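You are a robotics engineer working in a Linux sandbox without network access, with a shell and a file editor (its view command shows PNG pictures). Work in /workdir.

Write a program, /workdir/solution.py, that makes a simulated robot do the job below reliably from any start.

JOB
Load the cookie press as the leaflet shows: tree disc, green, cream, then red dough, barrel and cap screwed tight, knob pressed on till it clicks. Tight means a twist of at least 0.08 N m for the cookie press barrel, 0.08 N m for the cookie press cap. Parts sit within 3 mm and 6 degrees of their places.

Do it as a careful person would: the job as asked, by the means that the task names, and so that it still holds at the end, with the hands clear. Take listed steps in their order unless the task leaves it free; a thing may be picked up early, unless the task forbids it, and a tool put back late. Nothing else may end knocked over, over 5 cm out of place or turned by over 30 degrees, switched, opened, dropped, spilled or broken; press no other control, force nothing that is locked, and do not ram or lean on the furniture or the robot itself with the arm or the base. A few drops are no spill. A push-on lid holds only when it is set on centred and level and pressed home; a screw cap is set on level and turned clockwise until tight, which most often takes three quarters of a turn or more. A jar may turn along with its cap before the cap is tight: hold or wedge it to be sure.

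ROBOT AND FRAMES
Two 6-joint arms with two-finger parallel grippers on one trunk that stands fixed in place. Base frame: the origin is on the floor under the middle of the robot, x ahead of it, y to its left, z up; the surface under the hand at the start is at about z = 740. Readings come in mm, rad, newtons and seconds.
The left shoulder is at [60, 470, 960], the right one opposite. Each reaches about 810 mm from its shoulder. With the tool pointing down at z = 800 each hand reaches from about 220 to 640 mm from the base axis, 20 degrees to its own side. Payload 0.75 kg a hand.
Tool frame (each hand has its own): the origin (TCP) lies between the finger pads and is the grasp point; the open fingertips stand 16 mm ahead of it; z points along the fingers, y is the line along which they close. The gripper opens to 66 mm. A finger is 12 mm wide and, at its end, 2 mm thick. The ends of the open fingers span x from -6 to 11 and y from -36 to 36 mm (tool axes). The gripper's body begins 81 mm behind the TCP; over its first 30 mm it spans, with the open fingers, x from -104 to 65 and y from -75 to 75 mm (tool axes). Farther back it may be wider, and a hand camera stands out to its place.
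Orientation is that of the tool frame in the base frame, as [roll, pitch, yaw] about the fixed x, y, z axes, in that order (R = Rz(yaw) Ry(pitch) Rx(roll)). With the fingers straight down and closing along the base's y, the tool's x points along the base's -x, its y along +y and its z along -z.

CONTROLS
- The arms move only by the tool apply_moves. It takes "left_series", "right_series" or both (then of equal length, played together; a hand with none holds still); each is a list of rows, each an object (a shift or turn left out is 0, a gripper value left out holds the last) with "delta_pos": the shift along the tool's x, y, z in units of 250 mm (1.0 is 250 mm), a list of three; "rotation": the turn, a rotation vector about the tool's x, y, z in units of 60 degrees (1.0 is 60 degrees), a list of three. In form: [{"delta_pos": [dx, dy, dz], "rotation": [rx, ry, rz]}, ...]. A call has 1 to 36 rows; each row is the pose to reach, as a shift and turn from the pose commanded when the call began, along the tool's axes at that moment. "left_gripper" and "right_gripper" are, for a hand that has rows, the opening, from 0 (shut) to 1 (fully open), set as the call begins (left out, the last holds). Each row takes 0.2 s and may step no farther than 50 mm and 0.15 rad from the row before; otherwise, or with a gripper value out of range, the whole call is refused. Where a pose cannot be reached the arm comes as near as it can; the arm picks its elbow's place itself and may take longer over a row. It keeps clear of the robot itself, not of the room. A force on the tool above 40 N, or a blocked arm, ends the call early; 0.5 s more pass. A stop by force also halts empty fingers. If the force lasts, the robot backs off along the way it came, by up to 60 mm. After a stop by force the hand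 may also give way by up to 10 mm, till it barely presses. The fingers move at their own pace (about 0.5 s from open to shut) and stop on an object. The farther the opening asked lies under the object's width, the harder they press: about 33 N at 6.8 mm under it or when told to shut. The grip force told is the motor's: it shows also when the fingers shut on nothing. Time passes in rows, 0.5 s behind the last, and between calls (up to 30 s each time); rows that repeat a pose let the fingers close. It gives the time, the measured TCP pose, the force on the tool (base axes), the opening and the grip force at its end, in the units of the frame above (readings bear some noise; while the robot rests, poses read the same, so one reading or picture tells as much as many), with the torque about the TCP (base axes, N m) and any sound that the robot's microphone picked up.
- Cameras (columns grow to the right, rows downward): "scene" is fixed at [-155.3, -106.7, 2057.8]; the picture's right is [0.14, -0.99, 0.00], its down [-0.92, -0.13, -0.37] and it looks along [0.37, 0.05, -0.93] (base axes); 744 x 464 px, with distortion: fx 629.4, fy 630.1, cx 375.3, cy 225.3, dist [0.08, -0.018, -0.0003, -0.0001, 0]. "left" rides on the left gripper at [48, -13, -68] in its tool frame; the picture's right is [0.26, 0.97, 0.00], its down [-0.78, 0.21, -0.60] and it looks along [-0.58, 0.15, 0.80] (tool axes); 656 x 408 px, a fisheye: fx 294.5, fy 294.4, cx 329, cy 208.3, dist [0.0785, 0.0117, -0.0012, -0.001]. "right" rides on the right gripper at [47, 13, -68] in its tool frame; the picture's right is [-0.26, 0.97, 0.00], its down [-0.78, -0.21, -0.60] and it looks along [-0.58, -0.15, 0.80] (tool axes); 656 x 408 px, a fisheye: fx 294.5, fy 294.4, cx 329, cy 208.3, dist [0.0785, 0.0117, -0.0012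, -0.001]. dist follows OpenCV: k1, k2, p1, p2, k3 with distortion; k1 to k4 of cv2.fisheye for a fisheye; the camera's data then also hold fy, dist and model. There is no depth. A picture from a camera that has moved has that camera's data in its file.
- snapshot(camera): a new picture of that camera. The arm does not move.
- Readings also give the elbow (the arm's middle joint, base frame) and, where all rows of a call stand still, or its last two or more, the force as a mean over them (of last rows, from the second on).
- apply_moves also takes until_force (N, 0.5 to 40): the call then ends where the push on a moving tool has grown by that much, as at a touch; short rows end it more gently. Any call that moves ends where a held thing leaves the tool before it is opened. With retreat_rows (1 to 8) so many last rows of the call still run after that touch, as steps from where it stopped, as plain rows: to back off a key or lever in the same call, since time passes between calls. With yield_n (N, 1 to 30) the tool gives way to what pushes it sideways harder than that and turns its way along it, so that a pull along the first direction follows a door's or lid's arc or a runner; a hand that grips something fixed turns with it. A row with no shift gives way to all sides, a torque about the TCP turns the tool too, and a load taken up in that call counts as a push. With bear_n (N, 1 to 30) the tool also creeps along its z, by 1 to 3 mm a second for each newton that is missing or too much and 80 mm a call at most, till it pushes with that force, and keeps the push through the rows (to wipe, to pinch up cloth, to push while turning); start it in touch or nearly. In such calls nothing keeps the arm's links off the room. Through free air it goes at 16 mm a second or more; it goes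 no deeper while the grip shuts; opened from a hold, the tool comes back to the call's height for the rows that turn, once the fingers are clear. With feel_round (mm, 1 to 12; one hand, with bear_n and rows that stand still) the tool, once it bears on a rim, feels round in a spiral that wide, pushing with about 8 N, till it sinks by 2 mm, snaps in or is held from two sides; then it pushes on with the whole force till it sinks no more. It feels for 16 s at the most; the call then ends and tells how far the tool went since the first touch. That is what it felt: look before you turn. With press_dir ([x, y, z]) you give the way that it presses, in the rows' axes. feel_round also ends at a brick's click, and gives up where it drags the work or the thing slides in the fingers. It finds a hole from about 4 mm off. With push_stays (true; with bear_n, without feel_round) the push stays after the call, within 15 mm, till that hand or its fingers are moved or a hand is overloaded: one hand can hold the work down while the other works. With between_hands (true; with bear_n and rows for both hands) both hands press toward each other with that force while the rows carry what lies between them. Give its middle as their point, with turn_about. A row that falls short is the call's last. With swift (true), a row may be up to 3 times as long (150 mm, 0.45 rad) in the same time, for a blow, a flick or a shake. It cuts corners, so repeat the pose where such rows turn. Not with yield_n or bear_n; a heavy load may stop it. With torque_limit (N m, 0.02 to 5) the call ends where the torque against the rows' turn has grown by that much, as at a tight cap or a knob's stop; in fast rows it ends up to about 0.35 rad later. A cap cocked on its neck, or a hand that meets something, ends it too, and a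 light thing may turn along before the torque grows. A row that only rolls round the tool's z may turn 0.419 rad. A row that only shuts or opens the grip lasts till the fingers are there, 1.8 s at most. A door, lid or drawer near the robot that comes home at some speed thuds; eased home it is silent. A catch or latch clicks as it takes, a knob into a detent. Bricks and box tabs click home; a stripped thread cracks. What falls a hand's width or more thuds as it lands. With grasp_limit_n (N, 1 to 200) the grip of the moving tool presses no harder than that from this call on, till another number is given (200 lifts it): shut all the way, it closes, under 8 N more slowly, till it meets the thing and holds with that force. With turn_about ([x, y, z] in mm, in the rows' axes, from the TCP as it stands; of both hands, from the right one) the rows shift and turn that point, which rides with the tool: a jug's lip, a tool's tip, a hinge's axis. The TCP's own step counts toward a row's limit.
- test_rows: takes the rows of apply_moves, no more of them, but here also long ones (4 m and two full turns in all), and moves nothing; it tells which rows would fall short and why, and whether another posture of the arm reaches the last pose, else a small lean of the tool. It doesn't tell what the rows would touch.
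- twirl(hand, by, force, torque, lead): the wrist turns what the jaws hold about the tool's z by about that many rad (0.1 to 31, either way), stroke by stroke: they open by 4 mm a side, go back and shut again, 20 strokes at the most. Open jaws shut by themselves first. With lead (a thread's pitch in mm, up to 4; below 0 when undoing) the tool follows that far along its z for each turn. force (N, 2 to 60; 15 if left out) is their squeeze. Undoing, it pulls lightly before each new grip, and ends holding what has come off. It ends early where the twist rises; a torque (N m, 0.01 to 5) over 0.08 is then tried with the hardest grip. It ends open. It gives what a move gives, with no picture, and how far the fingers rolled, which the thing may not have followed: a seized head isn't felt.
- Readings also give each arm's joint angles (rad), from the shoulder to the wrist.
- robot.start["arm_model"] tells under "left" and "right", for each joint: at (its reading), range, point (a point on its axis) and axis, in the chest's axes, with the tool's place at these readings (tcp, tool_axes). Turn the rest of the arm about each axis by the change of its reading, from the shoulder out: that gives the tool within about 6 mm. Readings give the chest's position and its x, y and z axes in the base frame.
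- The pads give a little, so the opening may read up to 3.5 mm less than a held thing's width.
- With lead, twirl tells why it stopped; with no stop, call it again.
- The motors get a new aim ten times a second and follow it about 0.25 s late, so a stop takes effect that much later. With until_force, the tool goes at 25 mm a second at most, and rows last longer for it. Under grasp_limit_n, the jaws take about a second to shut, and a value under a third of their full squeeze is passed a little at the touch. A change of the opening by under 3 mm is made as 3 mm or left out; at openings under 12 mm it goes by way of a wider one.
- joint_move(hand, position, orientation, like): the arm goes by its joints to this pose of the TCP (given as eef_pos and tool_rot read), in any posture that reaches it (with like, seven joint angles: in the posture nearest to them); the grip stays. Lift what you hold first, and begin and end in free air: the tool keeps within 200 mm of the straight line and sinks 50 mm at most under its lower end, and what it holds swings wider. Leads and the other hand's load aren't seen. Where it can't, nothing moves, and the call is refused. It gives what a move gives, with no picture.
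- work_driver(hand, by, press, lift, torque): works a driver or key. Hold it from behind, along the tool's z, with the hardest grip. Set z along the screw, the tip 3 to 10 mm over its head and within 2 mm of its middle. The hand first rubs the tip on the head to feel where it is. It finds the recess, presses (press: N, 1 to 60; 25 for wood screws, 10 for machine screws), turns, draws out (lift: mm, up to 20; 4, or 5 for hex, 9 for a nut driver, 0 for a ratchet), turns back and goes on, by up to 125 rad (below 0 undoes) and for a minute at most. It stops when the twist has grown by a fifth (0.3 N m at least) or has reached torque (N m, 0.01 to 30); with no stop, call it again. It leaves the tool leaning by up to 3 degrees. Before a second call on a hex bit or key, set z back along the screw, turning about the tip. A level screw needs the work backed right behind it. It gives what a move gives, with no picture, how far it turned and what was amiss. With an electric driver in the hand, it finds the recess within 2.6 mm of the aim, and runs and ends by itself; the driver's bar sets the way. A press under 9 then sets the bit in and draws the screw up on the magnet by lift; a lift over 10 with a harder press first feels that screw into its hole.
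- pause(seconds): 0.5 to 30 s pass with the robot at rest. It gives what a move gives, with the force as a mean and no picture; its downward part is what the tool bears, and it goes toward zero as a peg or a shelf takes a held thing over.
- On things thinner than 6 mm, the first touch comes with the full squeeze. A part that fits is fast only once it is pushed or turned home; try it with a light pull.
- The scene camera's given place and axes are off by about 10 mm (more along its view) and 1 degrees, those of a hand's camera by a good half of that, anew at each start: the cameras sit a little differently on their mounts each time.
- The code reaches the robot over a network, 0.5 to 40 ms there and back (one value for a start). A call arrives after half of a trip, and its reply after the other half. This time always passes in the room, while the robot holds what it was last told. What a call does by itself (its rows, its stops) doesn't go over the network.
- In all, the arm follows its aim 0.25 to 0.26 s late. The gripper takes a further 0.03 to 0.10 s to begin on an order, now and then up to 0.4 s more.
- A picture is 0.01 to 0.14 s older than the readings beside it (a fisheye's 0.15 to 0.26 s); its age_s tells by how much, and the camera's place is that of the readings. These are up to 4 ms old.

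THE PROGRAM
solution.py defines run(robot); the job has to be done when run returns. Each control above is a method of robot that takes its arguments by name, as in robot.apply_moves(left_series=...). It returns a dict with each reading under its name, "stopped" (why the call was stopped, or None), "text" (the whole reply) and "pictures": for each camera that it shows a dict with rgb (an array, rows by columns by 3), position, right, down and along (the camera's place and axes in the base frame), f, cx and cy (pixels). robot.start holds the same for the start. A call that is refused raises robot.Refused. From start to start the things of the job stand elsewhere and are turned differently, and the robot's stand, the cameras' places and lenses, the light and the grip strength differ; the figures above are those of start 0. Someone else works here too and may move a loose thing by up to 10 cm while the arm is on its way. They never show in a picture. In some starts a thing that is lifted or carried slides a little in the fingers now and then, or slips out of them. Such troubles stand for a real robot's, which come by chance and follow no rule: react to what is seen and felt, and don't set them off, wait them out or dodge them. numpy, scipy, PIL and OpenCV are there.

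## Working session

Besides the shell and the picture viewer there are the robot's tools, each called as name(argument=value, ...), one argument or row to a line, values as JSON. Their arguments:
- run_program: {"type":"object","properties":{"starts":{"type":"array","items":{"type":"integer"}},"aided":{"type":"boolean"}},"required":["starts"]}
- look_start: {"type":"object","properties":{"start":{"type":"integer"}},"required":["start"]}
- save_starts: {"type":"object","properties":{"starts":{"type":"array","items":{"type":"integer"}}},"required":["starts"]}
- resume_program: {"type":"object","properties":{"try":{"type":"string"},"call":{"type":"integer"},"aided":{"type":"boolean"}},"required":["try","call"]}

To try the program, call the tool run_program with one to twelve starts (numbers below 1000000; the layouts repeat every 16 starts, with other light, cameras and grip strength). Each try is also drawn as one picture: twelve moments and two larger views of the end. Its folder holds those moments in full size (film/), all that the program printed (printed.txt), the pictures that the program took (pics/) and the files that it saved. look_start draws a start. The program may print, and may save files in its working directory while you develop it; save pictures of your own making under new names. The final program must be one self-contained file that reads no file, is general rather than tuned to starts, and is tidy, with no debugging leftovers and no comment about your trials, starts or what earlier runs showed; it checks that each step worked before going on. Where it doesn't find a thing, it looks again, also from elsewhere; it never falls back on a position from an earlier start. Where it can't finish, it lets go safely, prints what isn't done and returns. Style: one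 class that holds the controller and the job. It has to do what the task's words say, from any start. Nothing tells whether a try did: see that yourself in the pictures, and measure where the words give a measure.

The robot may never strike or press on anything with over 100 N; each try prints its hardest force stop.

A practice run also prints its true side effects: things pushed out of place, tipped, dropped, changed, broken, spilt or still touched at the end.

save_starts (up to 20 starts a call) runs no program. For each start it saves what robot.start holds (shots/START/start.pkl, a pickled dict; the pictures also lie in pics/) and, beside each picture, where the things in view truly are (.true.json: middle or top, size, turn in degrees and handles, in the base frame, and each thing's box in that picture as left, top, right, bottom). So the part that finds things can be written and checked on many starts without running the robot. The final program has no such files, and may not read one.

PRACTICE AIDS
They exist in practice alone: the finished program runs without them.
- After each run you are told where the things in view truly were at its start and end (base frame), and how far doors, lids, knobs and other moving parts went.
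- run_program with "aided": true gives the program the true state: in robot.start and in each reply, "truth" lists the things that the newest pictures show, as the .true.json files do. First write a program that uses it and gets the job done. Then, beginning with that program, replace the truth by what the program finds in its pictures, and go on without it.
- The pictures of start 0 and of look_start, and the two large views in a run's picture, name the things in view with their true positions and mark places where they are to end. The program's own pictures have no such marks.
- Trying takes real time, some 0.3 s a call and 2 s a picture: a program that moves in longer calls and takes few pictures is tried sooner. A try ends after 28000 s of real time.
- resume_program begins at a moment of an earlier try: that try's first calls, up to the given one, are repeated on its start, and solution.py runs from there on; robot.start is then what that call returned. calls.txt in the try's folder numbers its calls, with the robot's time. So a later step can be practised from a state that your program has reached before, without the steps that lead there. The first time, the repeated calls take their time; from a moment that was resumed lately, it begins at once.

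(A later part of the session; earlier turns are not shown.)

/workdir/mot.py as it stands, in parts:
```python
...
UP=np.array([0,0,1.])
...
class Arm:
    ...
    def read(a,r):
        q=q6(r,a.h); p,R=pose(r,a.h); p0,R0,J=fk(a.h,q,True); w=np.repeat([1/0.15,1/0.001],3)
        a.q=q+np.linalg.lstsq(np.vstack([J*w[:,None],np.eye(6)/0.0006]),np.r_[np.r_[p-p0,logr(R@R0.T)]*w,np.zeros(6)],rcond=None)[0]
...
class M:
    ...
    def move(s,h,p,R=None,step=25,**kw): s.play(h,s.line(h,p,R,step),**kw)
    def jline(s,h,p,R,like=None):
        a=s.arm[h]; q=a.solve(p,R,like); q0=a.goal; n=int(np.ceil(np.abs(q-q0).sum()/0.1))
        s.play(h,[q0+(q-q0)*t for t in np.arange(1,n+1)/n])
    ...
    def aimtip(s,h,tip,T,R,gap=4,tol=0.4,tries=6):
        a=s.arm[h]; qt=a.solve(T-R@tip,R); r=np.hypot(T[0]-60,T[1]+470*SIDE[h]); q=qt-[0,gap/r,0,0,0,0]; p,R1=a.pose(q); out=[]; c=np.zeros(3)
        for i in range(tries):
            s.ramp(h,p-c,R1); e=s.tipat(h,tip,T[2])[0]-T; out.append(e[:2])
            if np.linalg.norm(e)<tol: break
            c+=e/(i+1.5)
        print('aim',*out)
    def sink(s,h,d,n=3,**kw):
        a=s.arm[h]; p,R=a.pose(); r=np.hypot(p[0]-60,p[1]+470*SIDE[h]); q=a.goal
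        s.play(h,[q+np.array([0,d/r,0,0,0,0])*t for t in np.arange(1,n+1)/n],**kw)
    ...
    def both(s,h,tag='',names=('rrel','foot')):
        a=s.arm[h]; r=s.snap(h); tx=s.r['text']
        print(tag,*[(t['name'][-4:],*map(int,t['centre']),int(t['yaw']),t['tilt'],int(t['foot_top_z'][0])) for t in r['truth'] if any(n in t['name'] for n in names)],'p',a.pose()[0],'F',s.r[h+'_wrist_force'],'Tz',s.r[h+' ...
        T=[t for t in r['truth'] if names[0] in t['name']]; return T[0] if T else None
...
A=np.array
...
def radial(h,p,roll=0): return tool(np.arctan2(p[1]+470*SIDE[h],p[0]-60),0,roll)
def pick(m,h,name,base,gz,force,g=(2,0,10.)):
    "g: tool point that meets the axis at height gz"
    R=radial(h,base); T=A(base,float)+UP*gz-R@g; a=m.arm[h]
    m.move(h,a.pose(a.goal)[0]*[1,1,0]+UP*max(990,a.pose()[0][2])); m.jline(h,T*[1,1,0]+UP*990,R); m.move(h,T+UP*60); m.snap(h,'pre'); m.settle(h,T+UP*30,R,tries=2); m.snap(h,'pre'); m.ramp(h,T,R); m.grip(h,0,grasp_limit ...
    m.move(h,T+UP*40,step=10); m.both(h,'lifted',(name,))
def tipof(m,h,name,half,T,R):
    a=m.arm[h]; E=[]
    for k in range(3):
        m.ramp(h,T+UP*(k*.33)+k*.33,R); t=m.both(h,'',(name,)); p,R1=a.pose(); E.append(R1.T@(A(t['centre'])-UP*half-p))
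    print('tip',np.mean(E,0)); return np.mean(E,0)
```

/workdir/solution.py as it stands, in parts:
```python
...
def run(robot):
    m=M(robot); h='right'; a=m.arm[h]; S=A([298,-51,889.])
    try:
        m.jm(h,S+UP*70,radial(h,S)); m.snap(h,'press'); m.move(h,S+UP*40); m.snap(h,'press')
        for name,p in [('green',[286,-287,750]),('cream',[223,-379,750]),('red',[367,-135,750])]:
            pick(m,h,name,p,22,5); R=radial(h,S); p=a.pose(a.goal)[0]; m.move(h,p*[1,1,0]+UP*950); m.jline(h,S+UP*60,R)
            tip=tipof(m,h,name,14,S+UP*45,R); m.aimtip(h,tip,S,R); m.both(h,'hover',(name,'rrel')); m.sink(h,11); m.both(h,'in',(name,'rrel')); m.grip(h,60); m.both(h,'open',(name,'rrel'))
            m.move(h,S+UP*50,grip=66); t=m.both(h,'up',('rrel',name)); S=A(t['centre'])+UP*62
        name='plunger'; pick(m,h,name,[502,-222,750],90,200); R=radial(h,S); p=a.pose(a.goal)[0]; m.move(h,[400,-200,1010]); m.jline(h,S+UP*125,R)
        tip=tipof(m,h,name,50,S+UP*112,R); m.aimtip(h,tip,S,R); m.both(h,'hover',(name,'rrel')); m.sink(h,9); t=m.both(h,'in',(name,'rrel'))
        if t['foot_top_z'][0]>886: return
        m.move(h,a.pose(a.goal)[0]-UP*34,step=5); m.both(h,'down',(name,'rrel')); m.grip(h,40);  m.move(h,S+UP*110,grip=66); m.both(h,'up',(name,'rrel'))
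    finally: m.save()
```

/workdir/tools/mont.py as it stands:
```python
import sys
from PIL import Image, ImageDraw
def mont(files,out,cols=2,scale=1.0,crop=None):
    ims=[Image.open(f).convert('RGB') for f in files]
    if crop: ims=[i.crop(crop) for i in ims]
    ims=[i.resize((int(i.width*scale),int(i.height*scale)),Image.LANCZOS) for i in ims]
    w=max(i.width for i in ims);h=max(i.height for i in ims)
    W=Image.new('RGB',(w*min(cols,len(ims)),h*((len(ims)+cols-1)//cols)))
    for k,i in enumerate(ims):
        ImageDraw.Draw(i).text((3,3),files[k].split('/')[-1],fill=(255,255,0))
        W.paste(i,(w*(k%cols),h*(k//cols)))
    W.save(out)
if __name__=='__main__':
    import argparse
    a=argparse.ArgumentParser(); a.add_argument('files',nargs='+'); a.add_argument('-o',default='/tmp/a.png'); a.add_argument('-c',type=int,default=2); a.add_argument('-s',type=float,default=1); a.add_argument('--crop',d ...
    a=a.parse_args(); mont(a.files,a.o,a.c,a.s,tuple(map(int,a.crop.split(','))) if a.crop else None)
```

```bash
cd /workdir; python3 - <<'E'
s=open('solution.py').read()
s=s.replace("[223,-379,750]","[308,-348,750]")
s=s.replace("    finally","""        t=m.both(h,'',('plunger',)); print(t); P=A(t['centre'])+UP*50
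        name='cap'; pick(m,h,name,[447,-356,750],10,200,g=(1,0,10.)); R=radial(h,S); m.move(h,[400,-250,1010]); m.jline(h,P+UP*50,R)
        tip=tipof(m,h,name,13,P+UP*35,R); m.aimtip(h,tip,P-UP*14,R,gap=18); m.both(h,'hover',(name,'plunger')); m.sink(h,4); m.aimtip(h,tip,P-UP*14,R); m.sink(h,12); m.both(h,'in',(name,'plunger'))
        m.move(h,S+UP*8-R@tip,R,step=5); m.both(h,'down',(name,'plunger','rrel')); m.aimtip(h,tip,S,R); m.sink(h,9); m.both(h,'in',(name,'plunger','rrel')); m.sink(h,5); m.both(h,'in',(name,'plunger','rrel'))
    finally""")
open('solution.py','w').write(s)
E
```

```text
(no output)
```

resume_program(
  try="021_start16",
  call=161,
  aided=true,
)

```text
start 16: the program crashed; ended at 321 s after 58 calls; force stops 0; side effects: none; picture: runs/023_start16/film.png
truly, at the start (base frame, mm): cookie press foot middle [456.0, 66.0, 764.0], turned 44.0 degrees; tree disc middle [284.0, 237.0, 761.0], turned -50.0 degrees; chilled green dough middle [286.0, -287.0, 764.0], turned 69.0 degrees; chilled cream dough middle [223.0, -379.0, 764.0], turned 76.0 degrees; chilled red dough middle [367.0, -135.0, 764.0], turned -33.0 degrees; cookie press plunger middle [502.0, -222.0, 800.0], turned -163.0 degrees; cookie press barrel middle [499.0, 208.0, 772.0], turned 123.0 degrees; cookie press cap middle [447.0, -356.0, 763.0], turned 107.0 degrees; cookie press knob middle [405.0, 321.0, 764.0], turned -21.0 degrees; flower disc middle [285.0, 152.0, 761.0], turned -50.0 degrees; blue work board middle [356.0, -7.0, 750.0], turned -90.0 degrees; star disc middle [283.0, 322.0, 761.0], turned -50.0 degrees; cookie press leaflet middle [685.0, 18.0, 873.0], turned -89.0 degrees
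truly, at the end (base frame, mm): cookie press foot middle [298.0, -51.0, 764.0], turned -57.0 degrees; tree disc middle [298.0, -51.0, 762.0], turned -153.0 degrees; chilled green dough middle [298.0, -53.0, 778.0], turned 87.0 degrees; chilled cream dough middle [223.0, -379.0, 764.0], turned 76.0 degrees; chilled red dough middle [367.0, -135.0, 764.0], turned -33.0 degrees; cookie press plunger middle [502.0, -222.0, 800.0], turned -163.0 degrees; cookie press barrel middle [298.0, -51.0, 827.0], turned -89.0 degrees; cookie press cap middle [447.0, -356.0, 763.0], turned 107.0 degrees; cookie press knob middle [406.0, 321.0, 764.0], turned -21.0 degrees; blue work board middle [356.0, -7.0, 750.0], turned -90.0 degrees; flower disc middle [285.0, 152.0, 761.0], turned -50.0 degrees; star disc middle [284.0, 322.0, 761.0], turned -50.0 degrees; cookie press leaflet middle [685.0, 18.0, 873.0], turned -89.0 degrees
 69, 0, 791) p [ 287.1 -285.3  822.3] F [-0.7, 0.0, -8.4] Tz -0.08 lag5 7   
 ('ough', 295, -54, 917, 91, 1, 902) p [296.3 -52.4 934.7] F [-4.9, -8.4, -3.1] Tz -0.03 lag5 0   
 ('ough', 296, -54, 917, 91, 1, 903) p [297.1 -51.4 935.3] F [-0.6, -2.6, -1.9] Tz 0.0 lag5 1   
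 ('ough', 296, -53, 918, 91, 0, 904) p [296.8 -50.9 936.4] F [-4.4, -6.8, -2.7] Tz 0.0 lag5 -1   
tip [ 2.3 -0.2 32.2]
aim [-0.5 -0.7] [-0.6  1.2] [-0.4  0.8] [-0.5 -0.3] [-0.2  0.5] [ 0. -1.]
hover ('ough', 298, -51, 909, 91, 0, 895) ('rrel', 298, -51, 827, -89, 0, 764) p [299.2 -49.4 927.1] F [1.6, 0.8, 0.3] Tz 0.01 lag5 -2   
in ('ough', 297, -52, 898, 91, 1, 884) ('rrel', 298, -51, 827, -89, 0, 764) p [298.2 -49.4 916.4] F [-1.5, -2.9, 2.4] Tz -0.01 lag5 -2   
grip 60.0 0.1
open ('ough', 298, -53, 778, 87, 0, 764) ('rrel', 298, -51, 827, -89, 0, 764) p [297.6 -50.3 915.8] F [-1.0, -1.0, 0.9] Tz 0.02 lag5 -2   
heard: thud
up ('ough', 298, -53, 778, 87, 0, 764) ('rrel', 298, -51, 827, -89, 0, 764) p [296.9 -52.1 937. ] F [0.3, 0.6, -5.8] Tz -0.01 lag5 -2   
settle [-0.4  1.1 -0.3] [-0.6 -0.9 -0.5] trim [-2.3  5.4 -1.4 -0.3 -0.5 -1.1]
grip 0.0 0.1
grip 0.0 0.1
lifted ('ough', 223, -379, 764, 76, 0, 750) p [ 310.4 -346.9  822.8] F [-1.1, -1.7, -6.5] Tz -0.08 lag5 3   
 ('ough', 223, -379, 764, 76, 0, 750) p [296.8 -50.9 935. ] F [0.1, 0.4, 0.6] Tz 0.02 lag5 -1   
 ('ough', 223, -379, 764, 76, 0, 750) p [297.  -51.5 936.2] F [-0.2, -0.7, 1.0] Tz 0.0 lag5 -2   
 ('ough', 223, -379, 764, 76, 0, 750) p [298.8 -51.  936.7] F [3.4, 6.1, 1.0] Tz 0.05 lag5 -2   
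tip [322.1 -96.4 186. ]
Traceback (most recent call last):
  File "solution.py", line 9, in run
    tip=tipof(m,h,name,14,S+UP*45,R); m.aimtip(h,tip,S,R); m.both(h,'hover',(name,'rrel')); m.sink(h,11); m.both(h,'in',(name,'rrel')); m.grip(h,60); m.both(h,'open',(name,'rrel'))
                                      ~~~~~~~~^^^^^^^^^^^
  File "/workdir/mot.py", line 80, in aimtip
    a=s.arm[h]; qt=a.solve(T-R@tip,R); r=np.hypot(T[0]-60,T[1]+470*SIDE[h]); q=qt-[0,gap/r,0,0,0,0]; p,R1=a.pose(q); out=[]; c=np.zeros(3)
                   ~~~~~~~^^^^^^^^^^^
  File "/workdir/mot.py", line 25, in solve
    if q is None: raise RuntimeError('out of reach')
                  ^^^^^^^^^^^^^^^^^^^^^^^^^^^^^^^^^^
RuntimeError: out of reach
```

```bash
cd /workdir; grep -v "^ (" runs/023_start16/printed.txt | cut -c1-150 | sed -n 13,48p; python3 tools/mont.py $(ls runs/023_start16/pics/*right.png | tail -40 | awk 'NR%2==0'| tail -16) -s .75 -c 4
```

```text
settle [-0.4  1.1 -0.3] [-0.6 -0.9 -0.5] trim [-2.3  5.4 -1.4 -0.3 -0.5 -1.1]
grip 0.0 0.1
grip 0.0 0.1
lifted ('ough', 223, -379, 764, 76, 0, 750) p [ 310.4 -346.9  822.8] F [-1.1, -1.7, -6.5] Tz -0.08 lag5 3   
tip [322.1 -96.4 186. ]
Traceback (most recent call last):
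  File "solution.py", line 9, in run
    tip=tipof(m,h,name,14,S+UP*45,R); m.aimtip(h,tip,S,R); m.both(h,'hover',(name,'rrel')); m.sink(h,11); m.both(h,'in',(name,'rrel')); m.grip(h,60); 
                                      ~~~~~~~~^^^^^^^^^^^
  File "/workdir/mot.py", line 80, in aimtip
    a=s.arm[h]; qt=a.solve(T-R@tip,R); r=np.hypot(T[0]-60,T[1]+470*SIDE[h]); q=qt-[0,gap/r,0,0,0,0]; p,R1=a.pose(q); out=[]; c=np.zeros(3)
                   ~~~~~~~^^^^^^^^^^^
  File "/workdir/mot.py", line 25, in solve
    if q is None: raise RuntimeError('out of reach')
                  ^^^^^^^^^^^^^^^^^^^^^^^^^^^^^^^^^^
RuntimeError: out of reach
```

View /tmp/a.png

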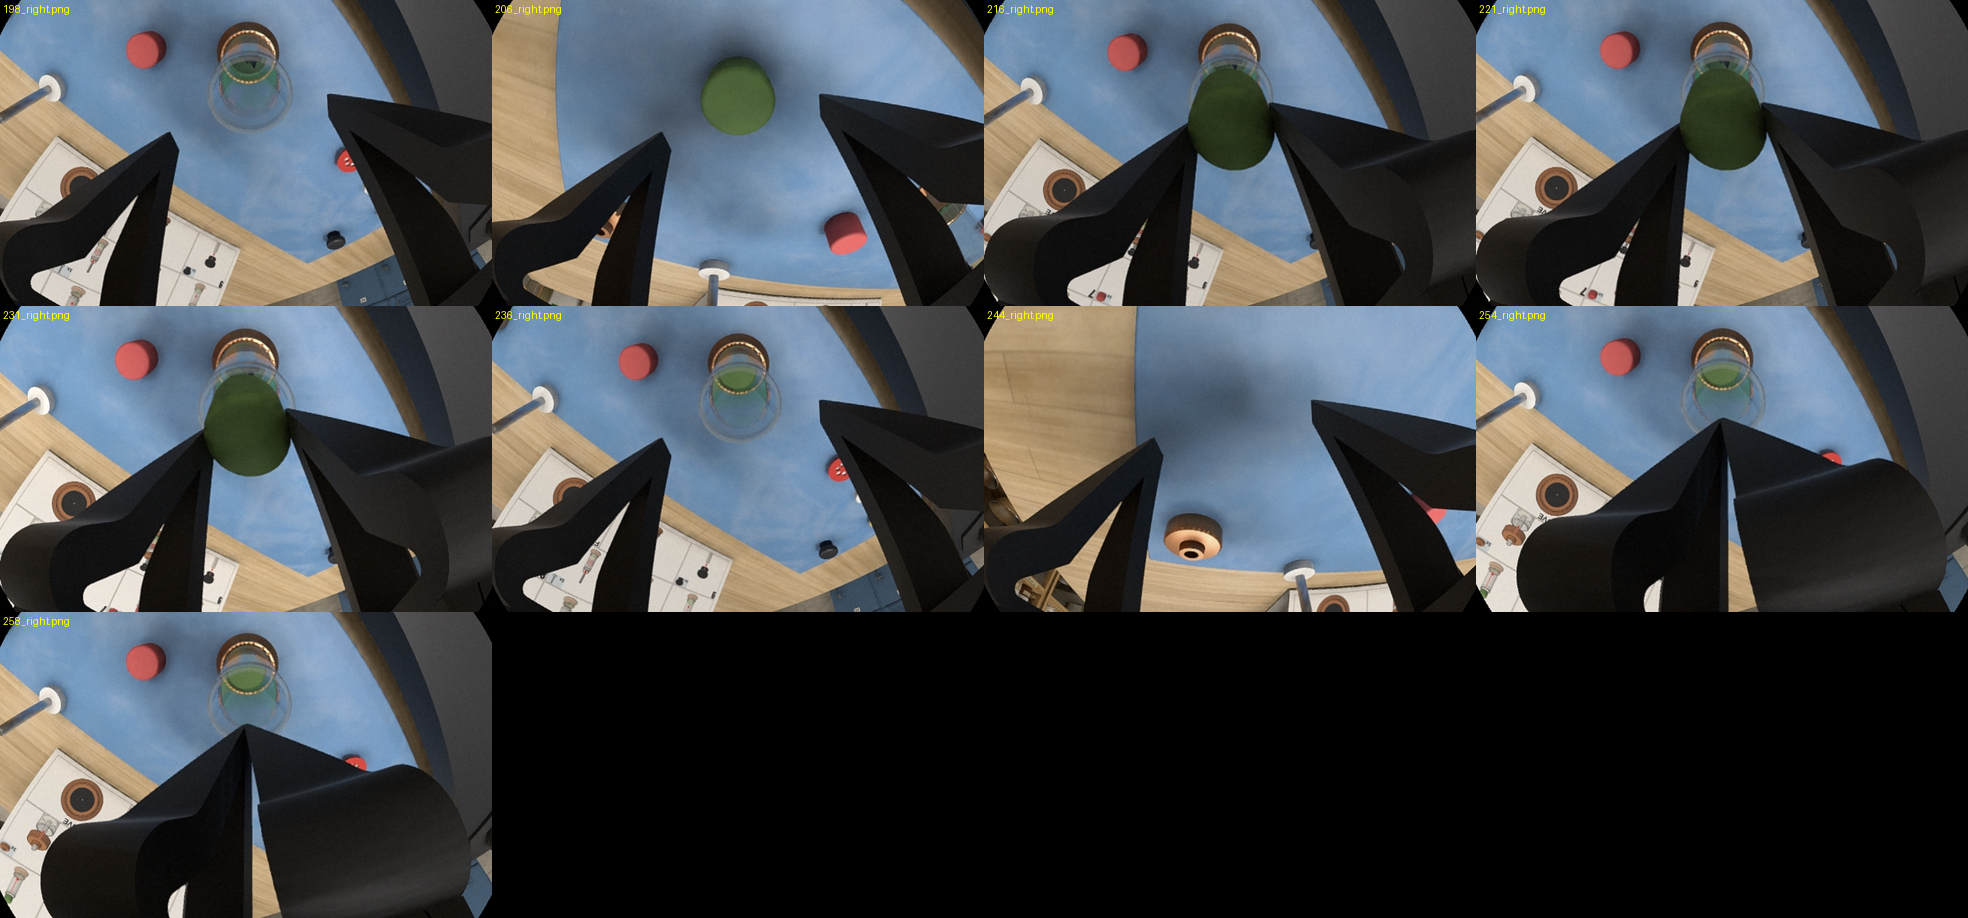

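```bash
cd /workdir; ls; cat mot.py; cat solution.py
```

```text
__pycache__
ba.pkl
exp.py
fing.pkl
kin.py
mot.py
pics
runs
shapes.py
shots
solution.py
start0
tools
views.pkl
vis.py
import numpy as np,pickle,cv2
from kin import *
np.set_printoptions(precision=1,suppress=True,linewidth=200)
def rotv(w): return cv2.Rodrigues(np.asarray(w,float))[0]
def logr(R): return Rot.from_matrix(R).as_rotvec()
UP=np.array([0,0,1.])
BAND=np.array([2,10.5,8,3,4.5,4])*1e-3
CAL16=dict(left=([0.004,-0.039,0.019,0.011,-0.041,0.047],[0.017,0.008,-0.007]),right=([0.026,0.017,-0.002,-0.072,-0.001,0.051],[-0.005,-0.004,0.01]))
STIFF=np.array([43,265,227,10.4,37.1,10.4])
class Arm:
    def __init__(a,h,r):
        a.h=h; a.off,a.sag=map(np.array,CAL16[h]); a.q=q6(r,h); a.read(r); a.way=np.zeros(6); a.trim=np.zeros(6); a.push=0; a.goal=a.q.copy(); a.aim=a.q-a.lag(a.q)
    def read(a,r):
        q=q6(r,a.h); p,R=pose(r,a.h); p0,R0,J=fk(a.h,q,True); w=np.repeat([1/0.15,1/0.001],3)
        a.q=q+np.linalg.lstsq(np.vstack([J*w[:,None],np.eye(6)/0.0006]),np.r_[np.r_[p-p0,logr(R@R0.T)]*w,np.zeros(6)],rcond=None)[0]
    def err(a,q):
        p,R,J=fk(a.h,q,True); S=np.array([60,-470*SIDE[a.h],960.])
        s=a.sag*np.array([np.hypot(*(p-S)[:2])/400,np.sin(q[1]+q[2])+0.4*np.hypot(*R[:2,2]),J[2,4]/200])
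        return a.off+[0,s[0],s[1],0,s[2],0]
    def pose(a,q=None):
        q=a.q if q is None else q
        return fk(a.h,q+a.err(q))
    def solve(a,p,R,like=None):
        q=ik(a.h,np.array(p,float),R,like=a.goal if like is None else like)
        if q is None: raise RuntimeError('out of reach')
        return q-a.err(q-a.err(q))
    def lag(a,q):
        p,R,J=fk(a.h,q,True); r=np.hypot(p[0]-60,p[1]+470*SIDE[a.h])
        return np.array([0,-4+17*r/400,7,0,0,0])*1e-3-a.way*BAND+a.trim+J[2]*a.push/1000/STIFF
class M:
    def __init__(s,robot):
        s.robot=robot; s.r=robot.start; s.arm={h:Arm(h,s.r) for h in SIDE}; s.shots=[]; s.log=[]
    def got(s,r):
        s.r=r
        for a in s.arm.values(): a.read(r)
    def jm(s,h,p,R,like=None):
        a=s.arm[h]; q=a.solve(p,R,like); a.way=np.sign(q-a.goal); a.goal=q; a.aim=q-a.lag(q); p,R=fk(h,a.aim)
        s.got(s.robot.joint_move(hand=h,position=list(p),orientation=list(Rot.from_matrix(R).as_euler('xyz')),like=list(np.insert(a.aim,2,0))))
    def play(s,h,Q,grip=None,**kw):
        a=s.arm[h]
        for i in range(0,len(Q),36):
            p0,R0=fk(h,a.aim); rows=[]
            for q in Q[i:i+36]:
                if q is None: q=a.goal; a.way=np.zeros(6)
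                d=q-a.goal; a.way=np.clip(a.way+d/0.002,-1,1); a.goal=q; a.aim=q-a.lag(q); p,R=fk(h,a.aim)
                rows.append(dict(delta_pos=list(R0.T@(p-p0)/250),rotation=list(logr(R0.T@R)/np.radians(60))))
            k={h+'_series':rows}
            if grip is not None: k[h+'_gripper']=float(np.clip(grip/66,0,1))
            s.got(s.robot.apply_moves(**k,**kw)); s.log.append((h,a.aim.copy(),a.q.copy(),a.goal.copy()))
            if s.r['stopped']:
                print('STOP',s.r['stopped']); a.goal=a.q.copy(); a.aim=a.q-a.lag(a.q); break
    def line(s,h,p,R=None,step=25,q0=None):
        a=s.arm[h]; q=a.goal if q0 is None else q0; p0,R0=a.pose(q); R=R0 if R is None else R; w=logr(R0.T@R); d=np.array(p,float)-p0
        n=int(max(1,np.ceil(np.linalg.norm(d)/step),np.ceil(np.linalg.norm(w)/0.1))); Q=[]
        for t in np.arange(1,n+1)/n: q=a.solve(p0+d*t,R0@rotv(w*t),q); Q.append(q)
        return Q
    def move(s,h,p,R=None,step=25,**kw): s.play(h,s.line(h,p,R,step),**kw)
    def jline(s,h,p,R,like=None):
        a=s.arm[h]; q=a.solve(p,R,like); q0=a.goal; n=int(np.ceil(np.abs(q-q0).sum()/0.1))
        s.play(h,[q0+(q-q0)*t for t in np.arange(1,n+1)/n])
    def ramp(s,h,p,R,back=None,relax=True,slow=0,**kw):
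        a=s.arm[h]; q=a.solve(p,R); d=a.solve(np.array(p)+(UP*14 if back is None else back),R)-q
        d=np.where(d<-0.002,-1,1)*np.maximum(abs(d),[.006,.01,.01,.012,.012,.012])
        ts=[1,.7,.45,.25,.1,0] if not slow else list(np.linspace(1,0,slow))
        s.play(h,s.line(h,*a.pose(q+d))+[q+d*t for t in ts]+([q,q,None] if relax else []),**kw)
        return a.pose()[0]-p,q
    def settle(s,h,p,R,tol=0.7,back=None,tries=3):
        a=s.arm[h]; out=[]
        for i in range(tries):
            e,q=s.ramp(h,p,R,back); out.append(e); a.trim+=(a.q-q)*0.6
            if np.linalg.norm(e*[1,1,.5])<tol: break
        print('settle',*out,'trim',a.trim*1000)
    def tipat(s,h,tip,z):
        "where the tip crosses height z when only the shoulder moves"
        a=s.arm[h]; q=a.q.copy()
        for _ in range(3):
            p,R=a.pose(q); t=p+R@tip; q[1]+=(t[2]-z)/np.hypot(t[0]-60,t[1]+470*SIDE[h])
        p,R=a.pose(q); return p+R@tip,q
    def aimtip(s,h,tip,T,R,gap=4,tol=0.4,tries=6):
        a=s.arm[h]; qt=a.solve(T-R@tip,R); r=np.hypot(T[0]-60,T[1]+470*SIDE[h]); q=qt-[0,gap/r,0,0,0,0]; p,R1=a.pose(q); out=[]; c=np.zeros(3)
        for i in range(tries):
            s.ramp(h,p-c,R1); e=s.tipat(h,tip,T[2])[0]-T; out.append(e[:2])
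            if np.linalg.norm(e)<tol: break
            c+=e/(i+1.5)
        print('aim',*out)
    def sink(s,h,d,n=3,**kw):
        a=s.arm[h]; p,R=a.pose(); r=np.hypot(p[0]-60,p[1]+470*SIDE[h]); q=a.goal
        s.play(h,[q+np.array([0,d/r,0,0,0,0])*t for t in np.arange(1,n+1)/n],**kw)
    def grip(s,h,w,**kw):
        if s.arm[h].way.any(): s.play(h,[None])
        s.got(s.robot.apply_moves(**{h+'_series':[dict(delta_pos=[0,0,0],rotation=[0,0,0])],h+'_gripper':min(1,w/66)},**kw)); print('grip',s.r[h+'_width'],s.r[h+'_grip_force'])
    def snap(s,h,tag=''):
        r=s.robot.snapshot(camera=h); s.shots.append(dict(cam=h,tag=tag,pic=r['pictures'][h],truth=r.get('truth'),r={k:v for k,v in s.r.items() if k not in('pictures','arm_model')}))
        return r
    def truth(s,name,h='scene'):
        r=s.snap(h,name)
        for t in r['truth']:
            if name in t['name']: print('TRUTH',t['name'],t['centre'],'yaw',t['yaw'],'tilt',t['tilt'],t['foot_top_z']); return t
        print('TRUTH: no',name)
    def state(s,h,tag=''):
        p,R=s.arm[h].pose(); print(tag,'t',s.r['time_s'],'p',p,'F',s.r[h+'_wrist_force'],'T',s.r[h+'_wrist_torque'],'w',s.r[h+'_width'],'|',s.r['text'].split('time_s')[0][-300:].strip(),'|',[ (k,v) for k,v in s.r.items() if 'sound' in k or 'heard' in k])
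    def both(s,h,tag='',names=('rrel','foot')):
        a=s.arm[h]; r=s.snap(h); tx=s.r['text']
        print(tag,*[(t['name'][-4:],*map(int,t['centre']),int(t['yaw']),t['tilt'],int(t['foot_top_z'][0])) for t in r['truth'] if any(n in t['name'] for n in names)],'p',a.pose()[0],'F',s.r[h+'_wrist_force'],'Tz',s.r[h+'_wrist_torque'][2],'lag5 %.0f'%((a.q-a.aim)[5]*1000),s.r['stopped'] or '',tx[:tx.find('time_s')],tx[tx.find('0]]')+3:])
        T=[t for t in r['truth'] if names[0] in t['name']]; return T[0] if T else None
    def save(s): pickle.dump(dict(log=s.log,shots=s.shots),open('data.pkl','wb'))
A=np.array
def screw(m,h,name,dz,push=8,limit=0.3,n=4,g=(0,0,-4.),names=None):
    a=m.arm[h]; names=names or (name,'foot'); t=m.both(h,'up',names)
    for k in range(n):
        B=A(t['centre'])+UP*dz; R=tool(1.05,0,-2.6); T=B-R@g
        m.jm(h,T+UP*40,R); m.ramp(h,T,R); m.grip(h,0,grasp_limit_n=200)
        a.push=push; a.way=A([0,1,1,0,0,0.]); m.play(h,[a.goal]*2)
        for k in range(4):
            q=a.goal; m.play(h,[q+A([0,0,0,0,0,1.3])*t for t in np.arange(1,9)/8],torque_limit=limit); t=m.both(h,'turn',names)
            if m.r['stopped']: return True
        a.push=0; m.play(h,[None]); m.grip(h,66); m.move(h,T+UP*40); t=m.both(h,'up',names)
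def radial(h,p,roll=0): return tool(np.arctan2(p[1]+470*SIDE[h],p[0]-60),0,roll)
def pick(m,h,name,base,gz,force,g=(2,0,10.)):
    "g: tool point that meets the axis at height gz"
    R=radial(h,base); T=A(base,float)+UP*gz-R@g; a=m.arm[h]
    m.move(h,a.pose(a.goal)[0]*[1,1,0]+UP*max(990,a.pose()[0][2])); m.jline(h,T*[1,1,0]+UP*990,R); m.move(h,T+UP*60); m.snap(h,'pre'); m.settle(h,T+UP*30,R,tries=2); m.snap(h,'pre'); m.ramp(h,T,R); m.grip(h,0,grasp_limit_n=force); m.grip(h,0)
    m.move(h,T+UP*40,step=10); m.both(h,'lifted',(name,))
def tipof(m,h,name,half,T,R):
    a=m.arm[h]; E=[]
    for k in range(3):
        m.ramp(h,T+UP*(k*.33)+k*.33,R); t=m.both(h,'',(name,)); p,R1=a.pose(); E.append(R1.T@(A(t['centre'])-UP*half-p))
    print('tip',np.mean(E,0)); return np.mean(E,0)
import sys; sys.path.insert(0,'/workdir')
from mot import *
def run(robot):
    m=M(robot); h='right'; a=m.arm[h]; S=A([298,-51,889.])
    try:
        m.jm(h,S+UP*70,radial(h,S)); m.snap(h,'press'); m.move(h,S+UP*40); m.snap(h,'press')
        for name,p in [('green',[286,-287,750]),('cream',[308,-348,750]),('red',[367,-135,750])]:
            pick(m,h,name,p,22,5); R=radial(h,S); p=a.pose(a.goal)[0]; m.move(h,p*[1,1,0]+UP*950); m.jline(h,S+UP*60,R)
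            tip=tipof(m,h,name,14,S+UP*45,R); m.aimtip(h,tip,S,R); m.both(h,'hover',(name,'rrel')); m.sink(h,11); m.both(h,'in',(name,'rrel')); m.grip(h,60); m.both(h,'open',(name,'rrel'))
            m.move(h,S+UP*50,grip=66); t=m.both(h,'up',('rrel',name)); S=A(t['centre'])+UP*62
        name='plunger'; pick(m,h,name,[502,-222,750],90,200); R=radial(h,S); p=a.pose(a.goal)[0]; m.move(h,[400,-200,1010]); m.jline(h,S+UP*125,R)
        tip=tipof(m,h,name,50,S+UP*112,R); m.aimtip(h,tip,S,R); m.both(h,'hover',(name,'rrel')); m.sink(h,9); t=m.both(h,'in',(name,'rrel'))
        if t['foot_top_z'][0]>886: return
        m.move(h,a.pose(a.goal)[0]-UP*34,step=5); m.both(h,'down',(name,'rrel')); m.grip(h,40);  m.move(h,S+UP*110,grip=66); m.both(h,'up',(name,'rrel'))
        t=m.both(h,'',('plunger',)); print(t); P=A(t['centre'])+UP*50
        name='cap'; pick(m,h,name,[447,-356,750],10,200,g=(1,0,10.)); R=radial(h,S); m.move(h,[400,-250,1010]); m.jline(h,P+UP*50,R)
        tip=tipof(m,h,name,13,P+UP*35,R); m.aimtip(h,tip,P-UP*14,R,gap=18); m.both(h,'hover',(name,'plunger')); m.sink(h,4); m.aimtip(h,tip,P-UP*14,R); m.sink(h,12); m.both(h,'in',(name,'plunger'))
        m.move(h,S+UP*8-R@tip,R,step=5); m.both(h,'down',(name,'plunger','rrel')); m.aimtip(h,tip,S,R); m.sink(h,9); m.both(h,'in',(name,'plunger','rrel')); m.sink(h,5); m.both(h,'in',(name,'plunger','rrel'))
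    finally: m.save()
```

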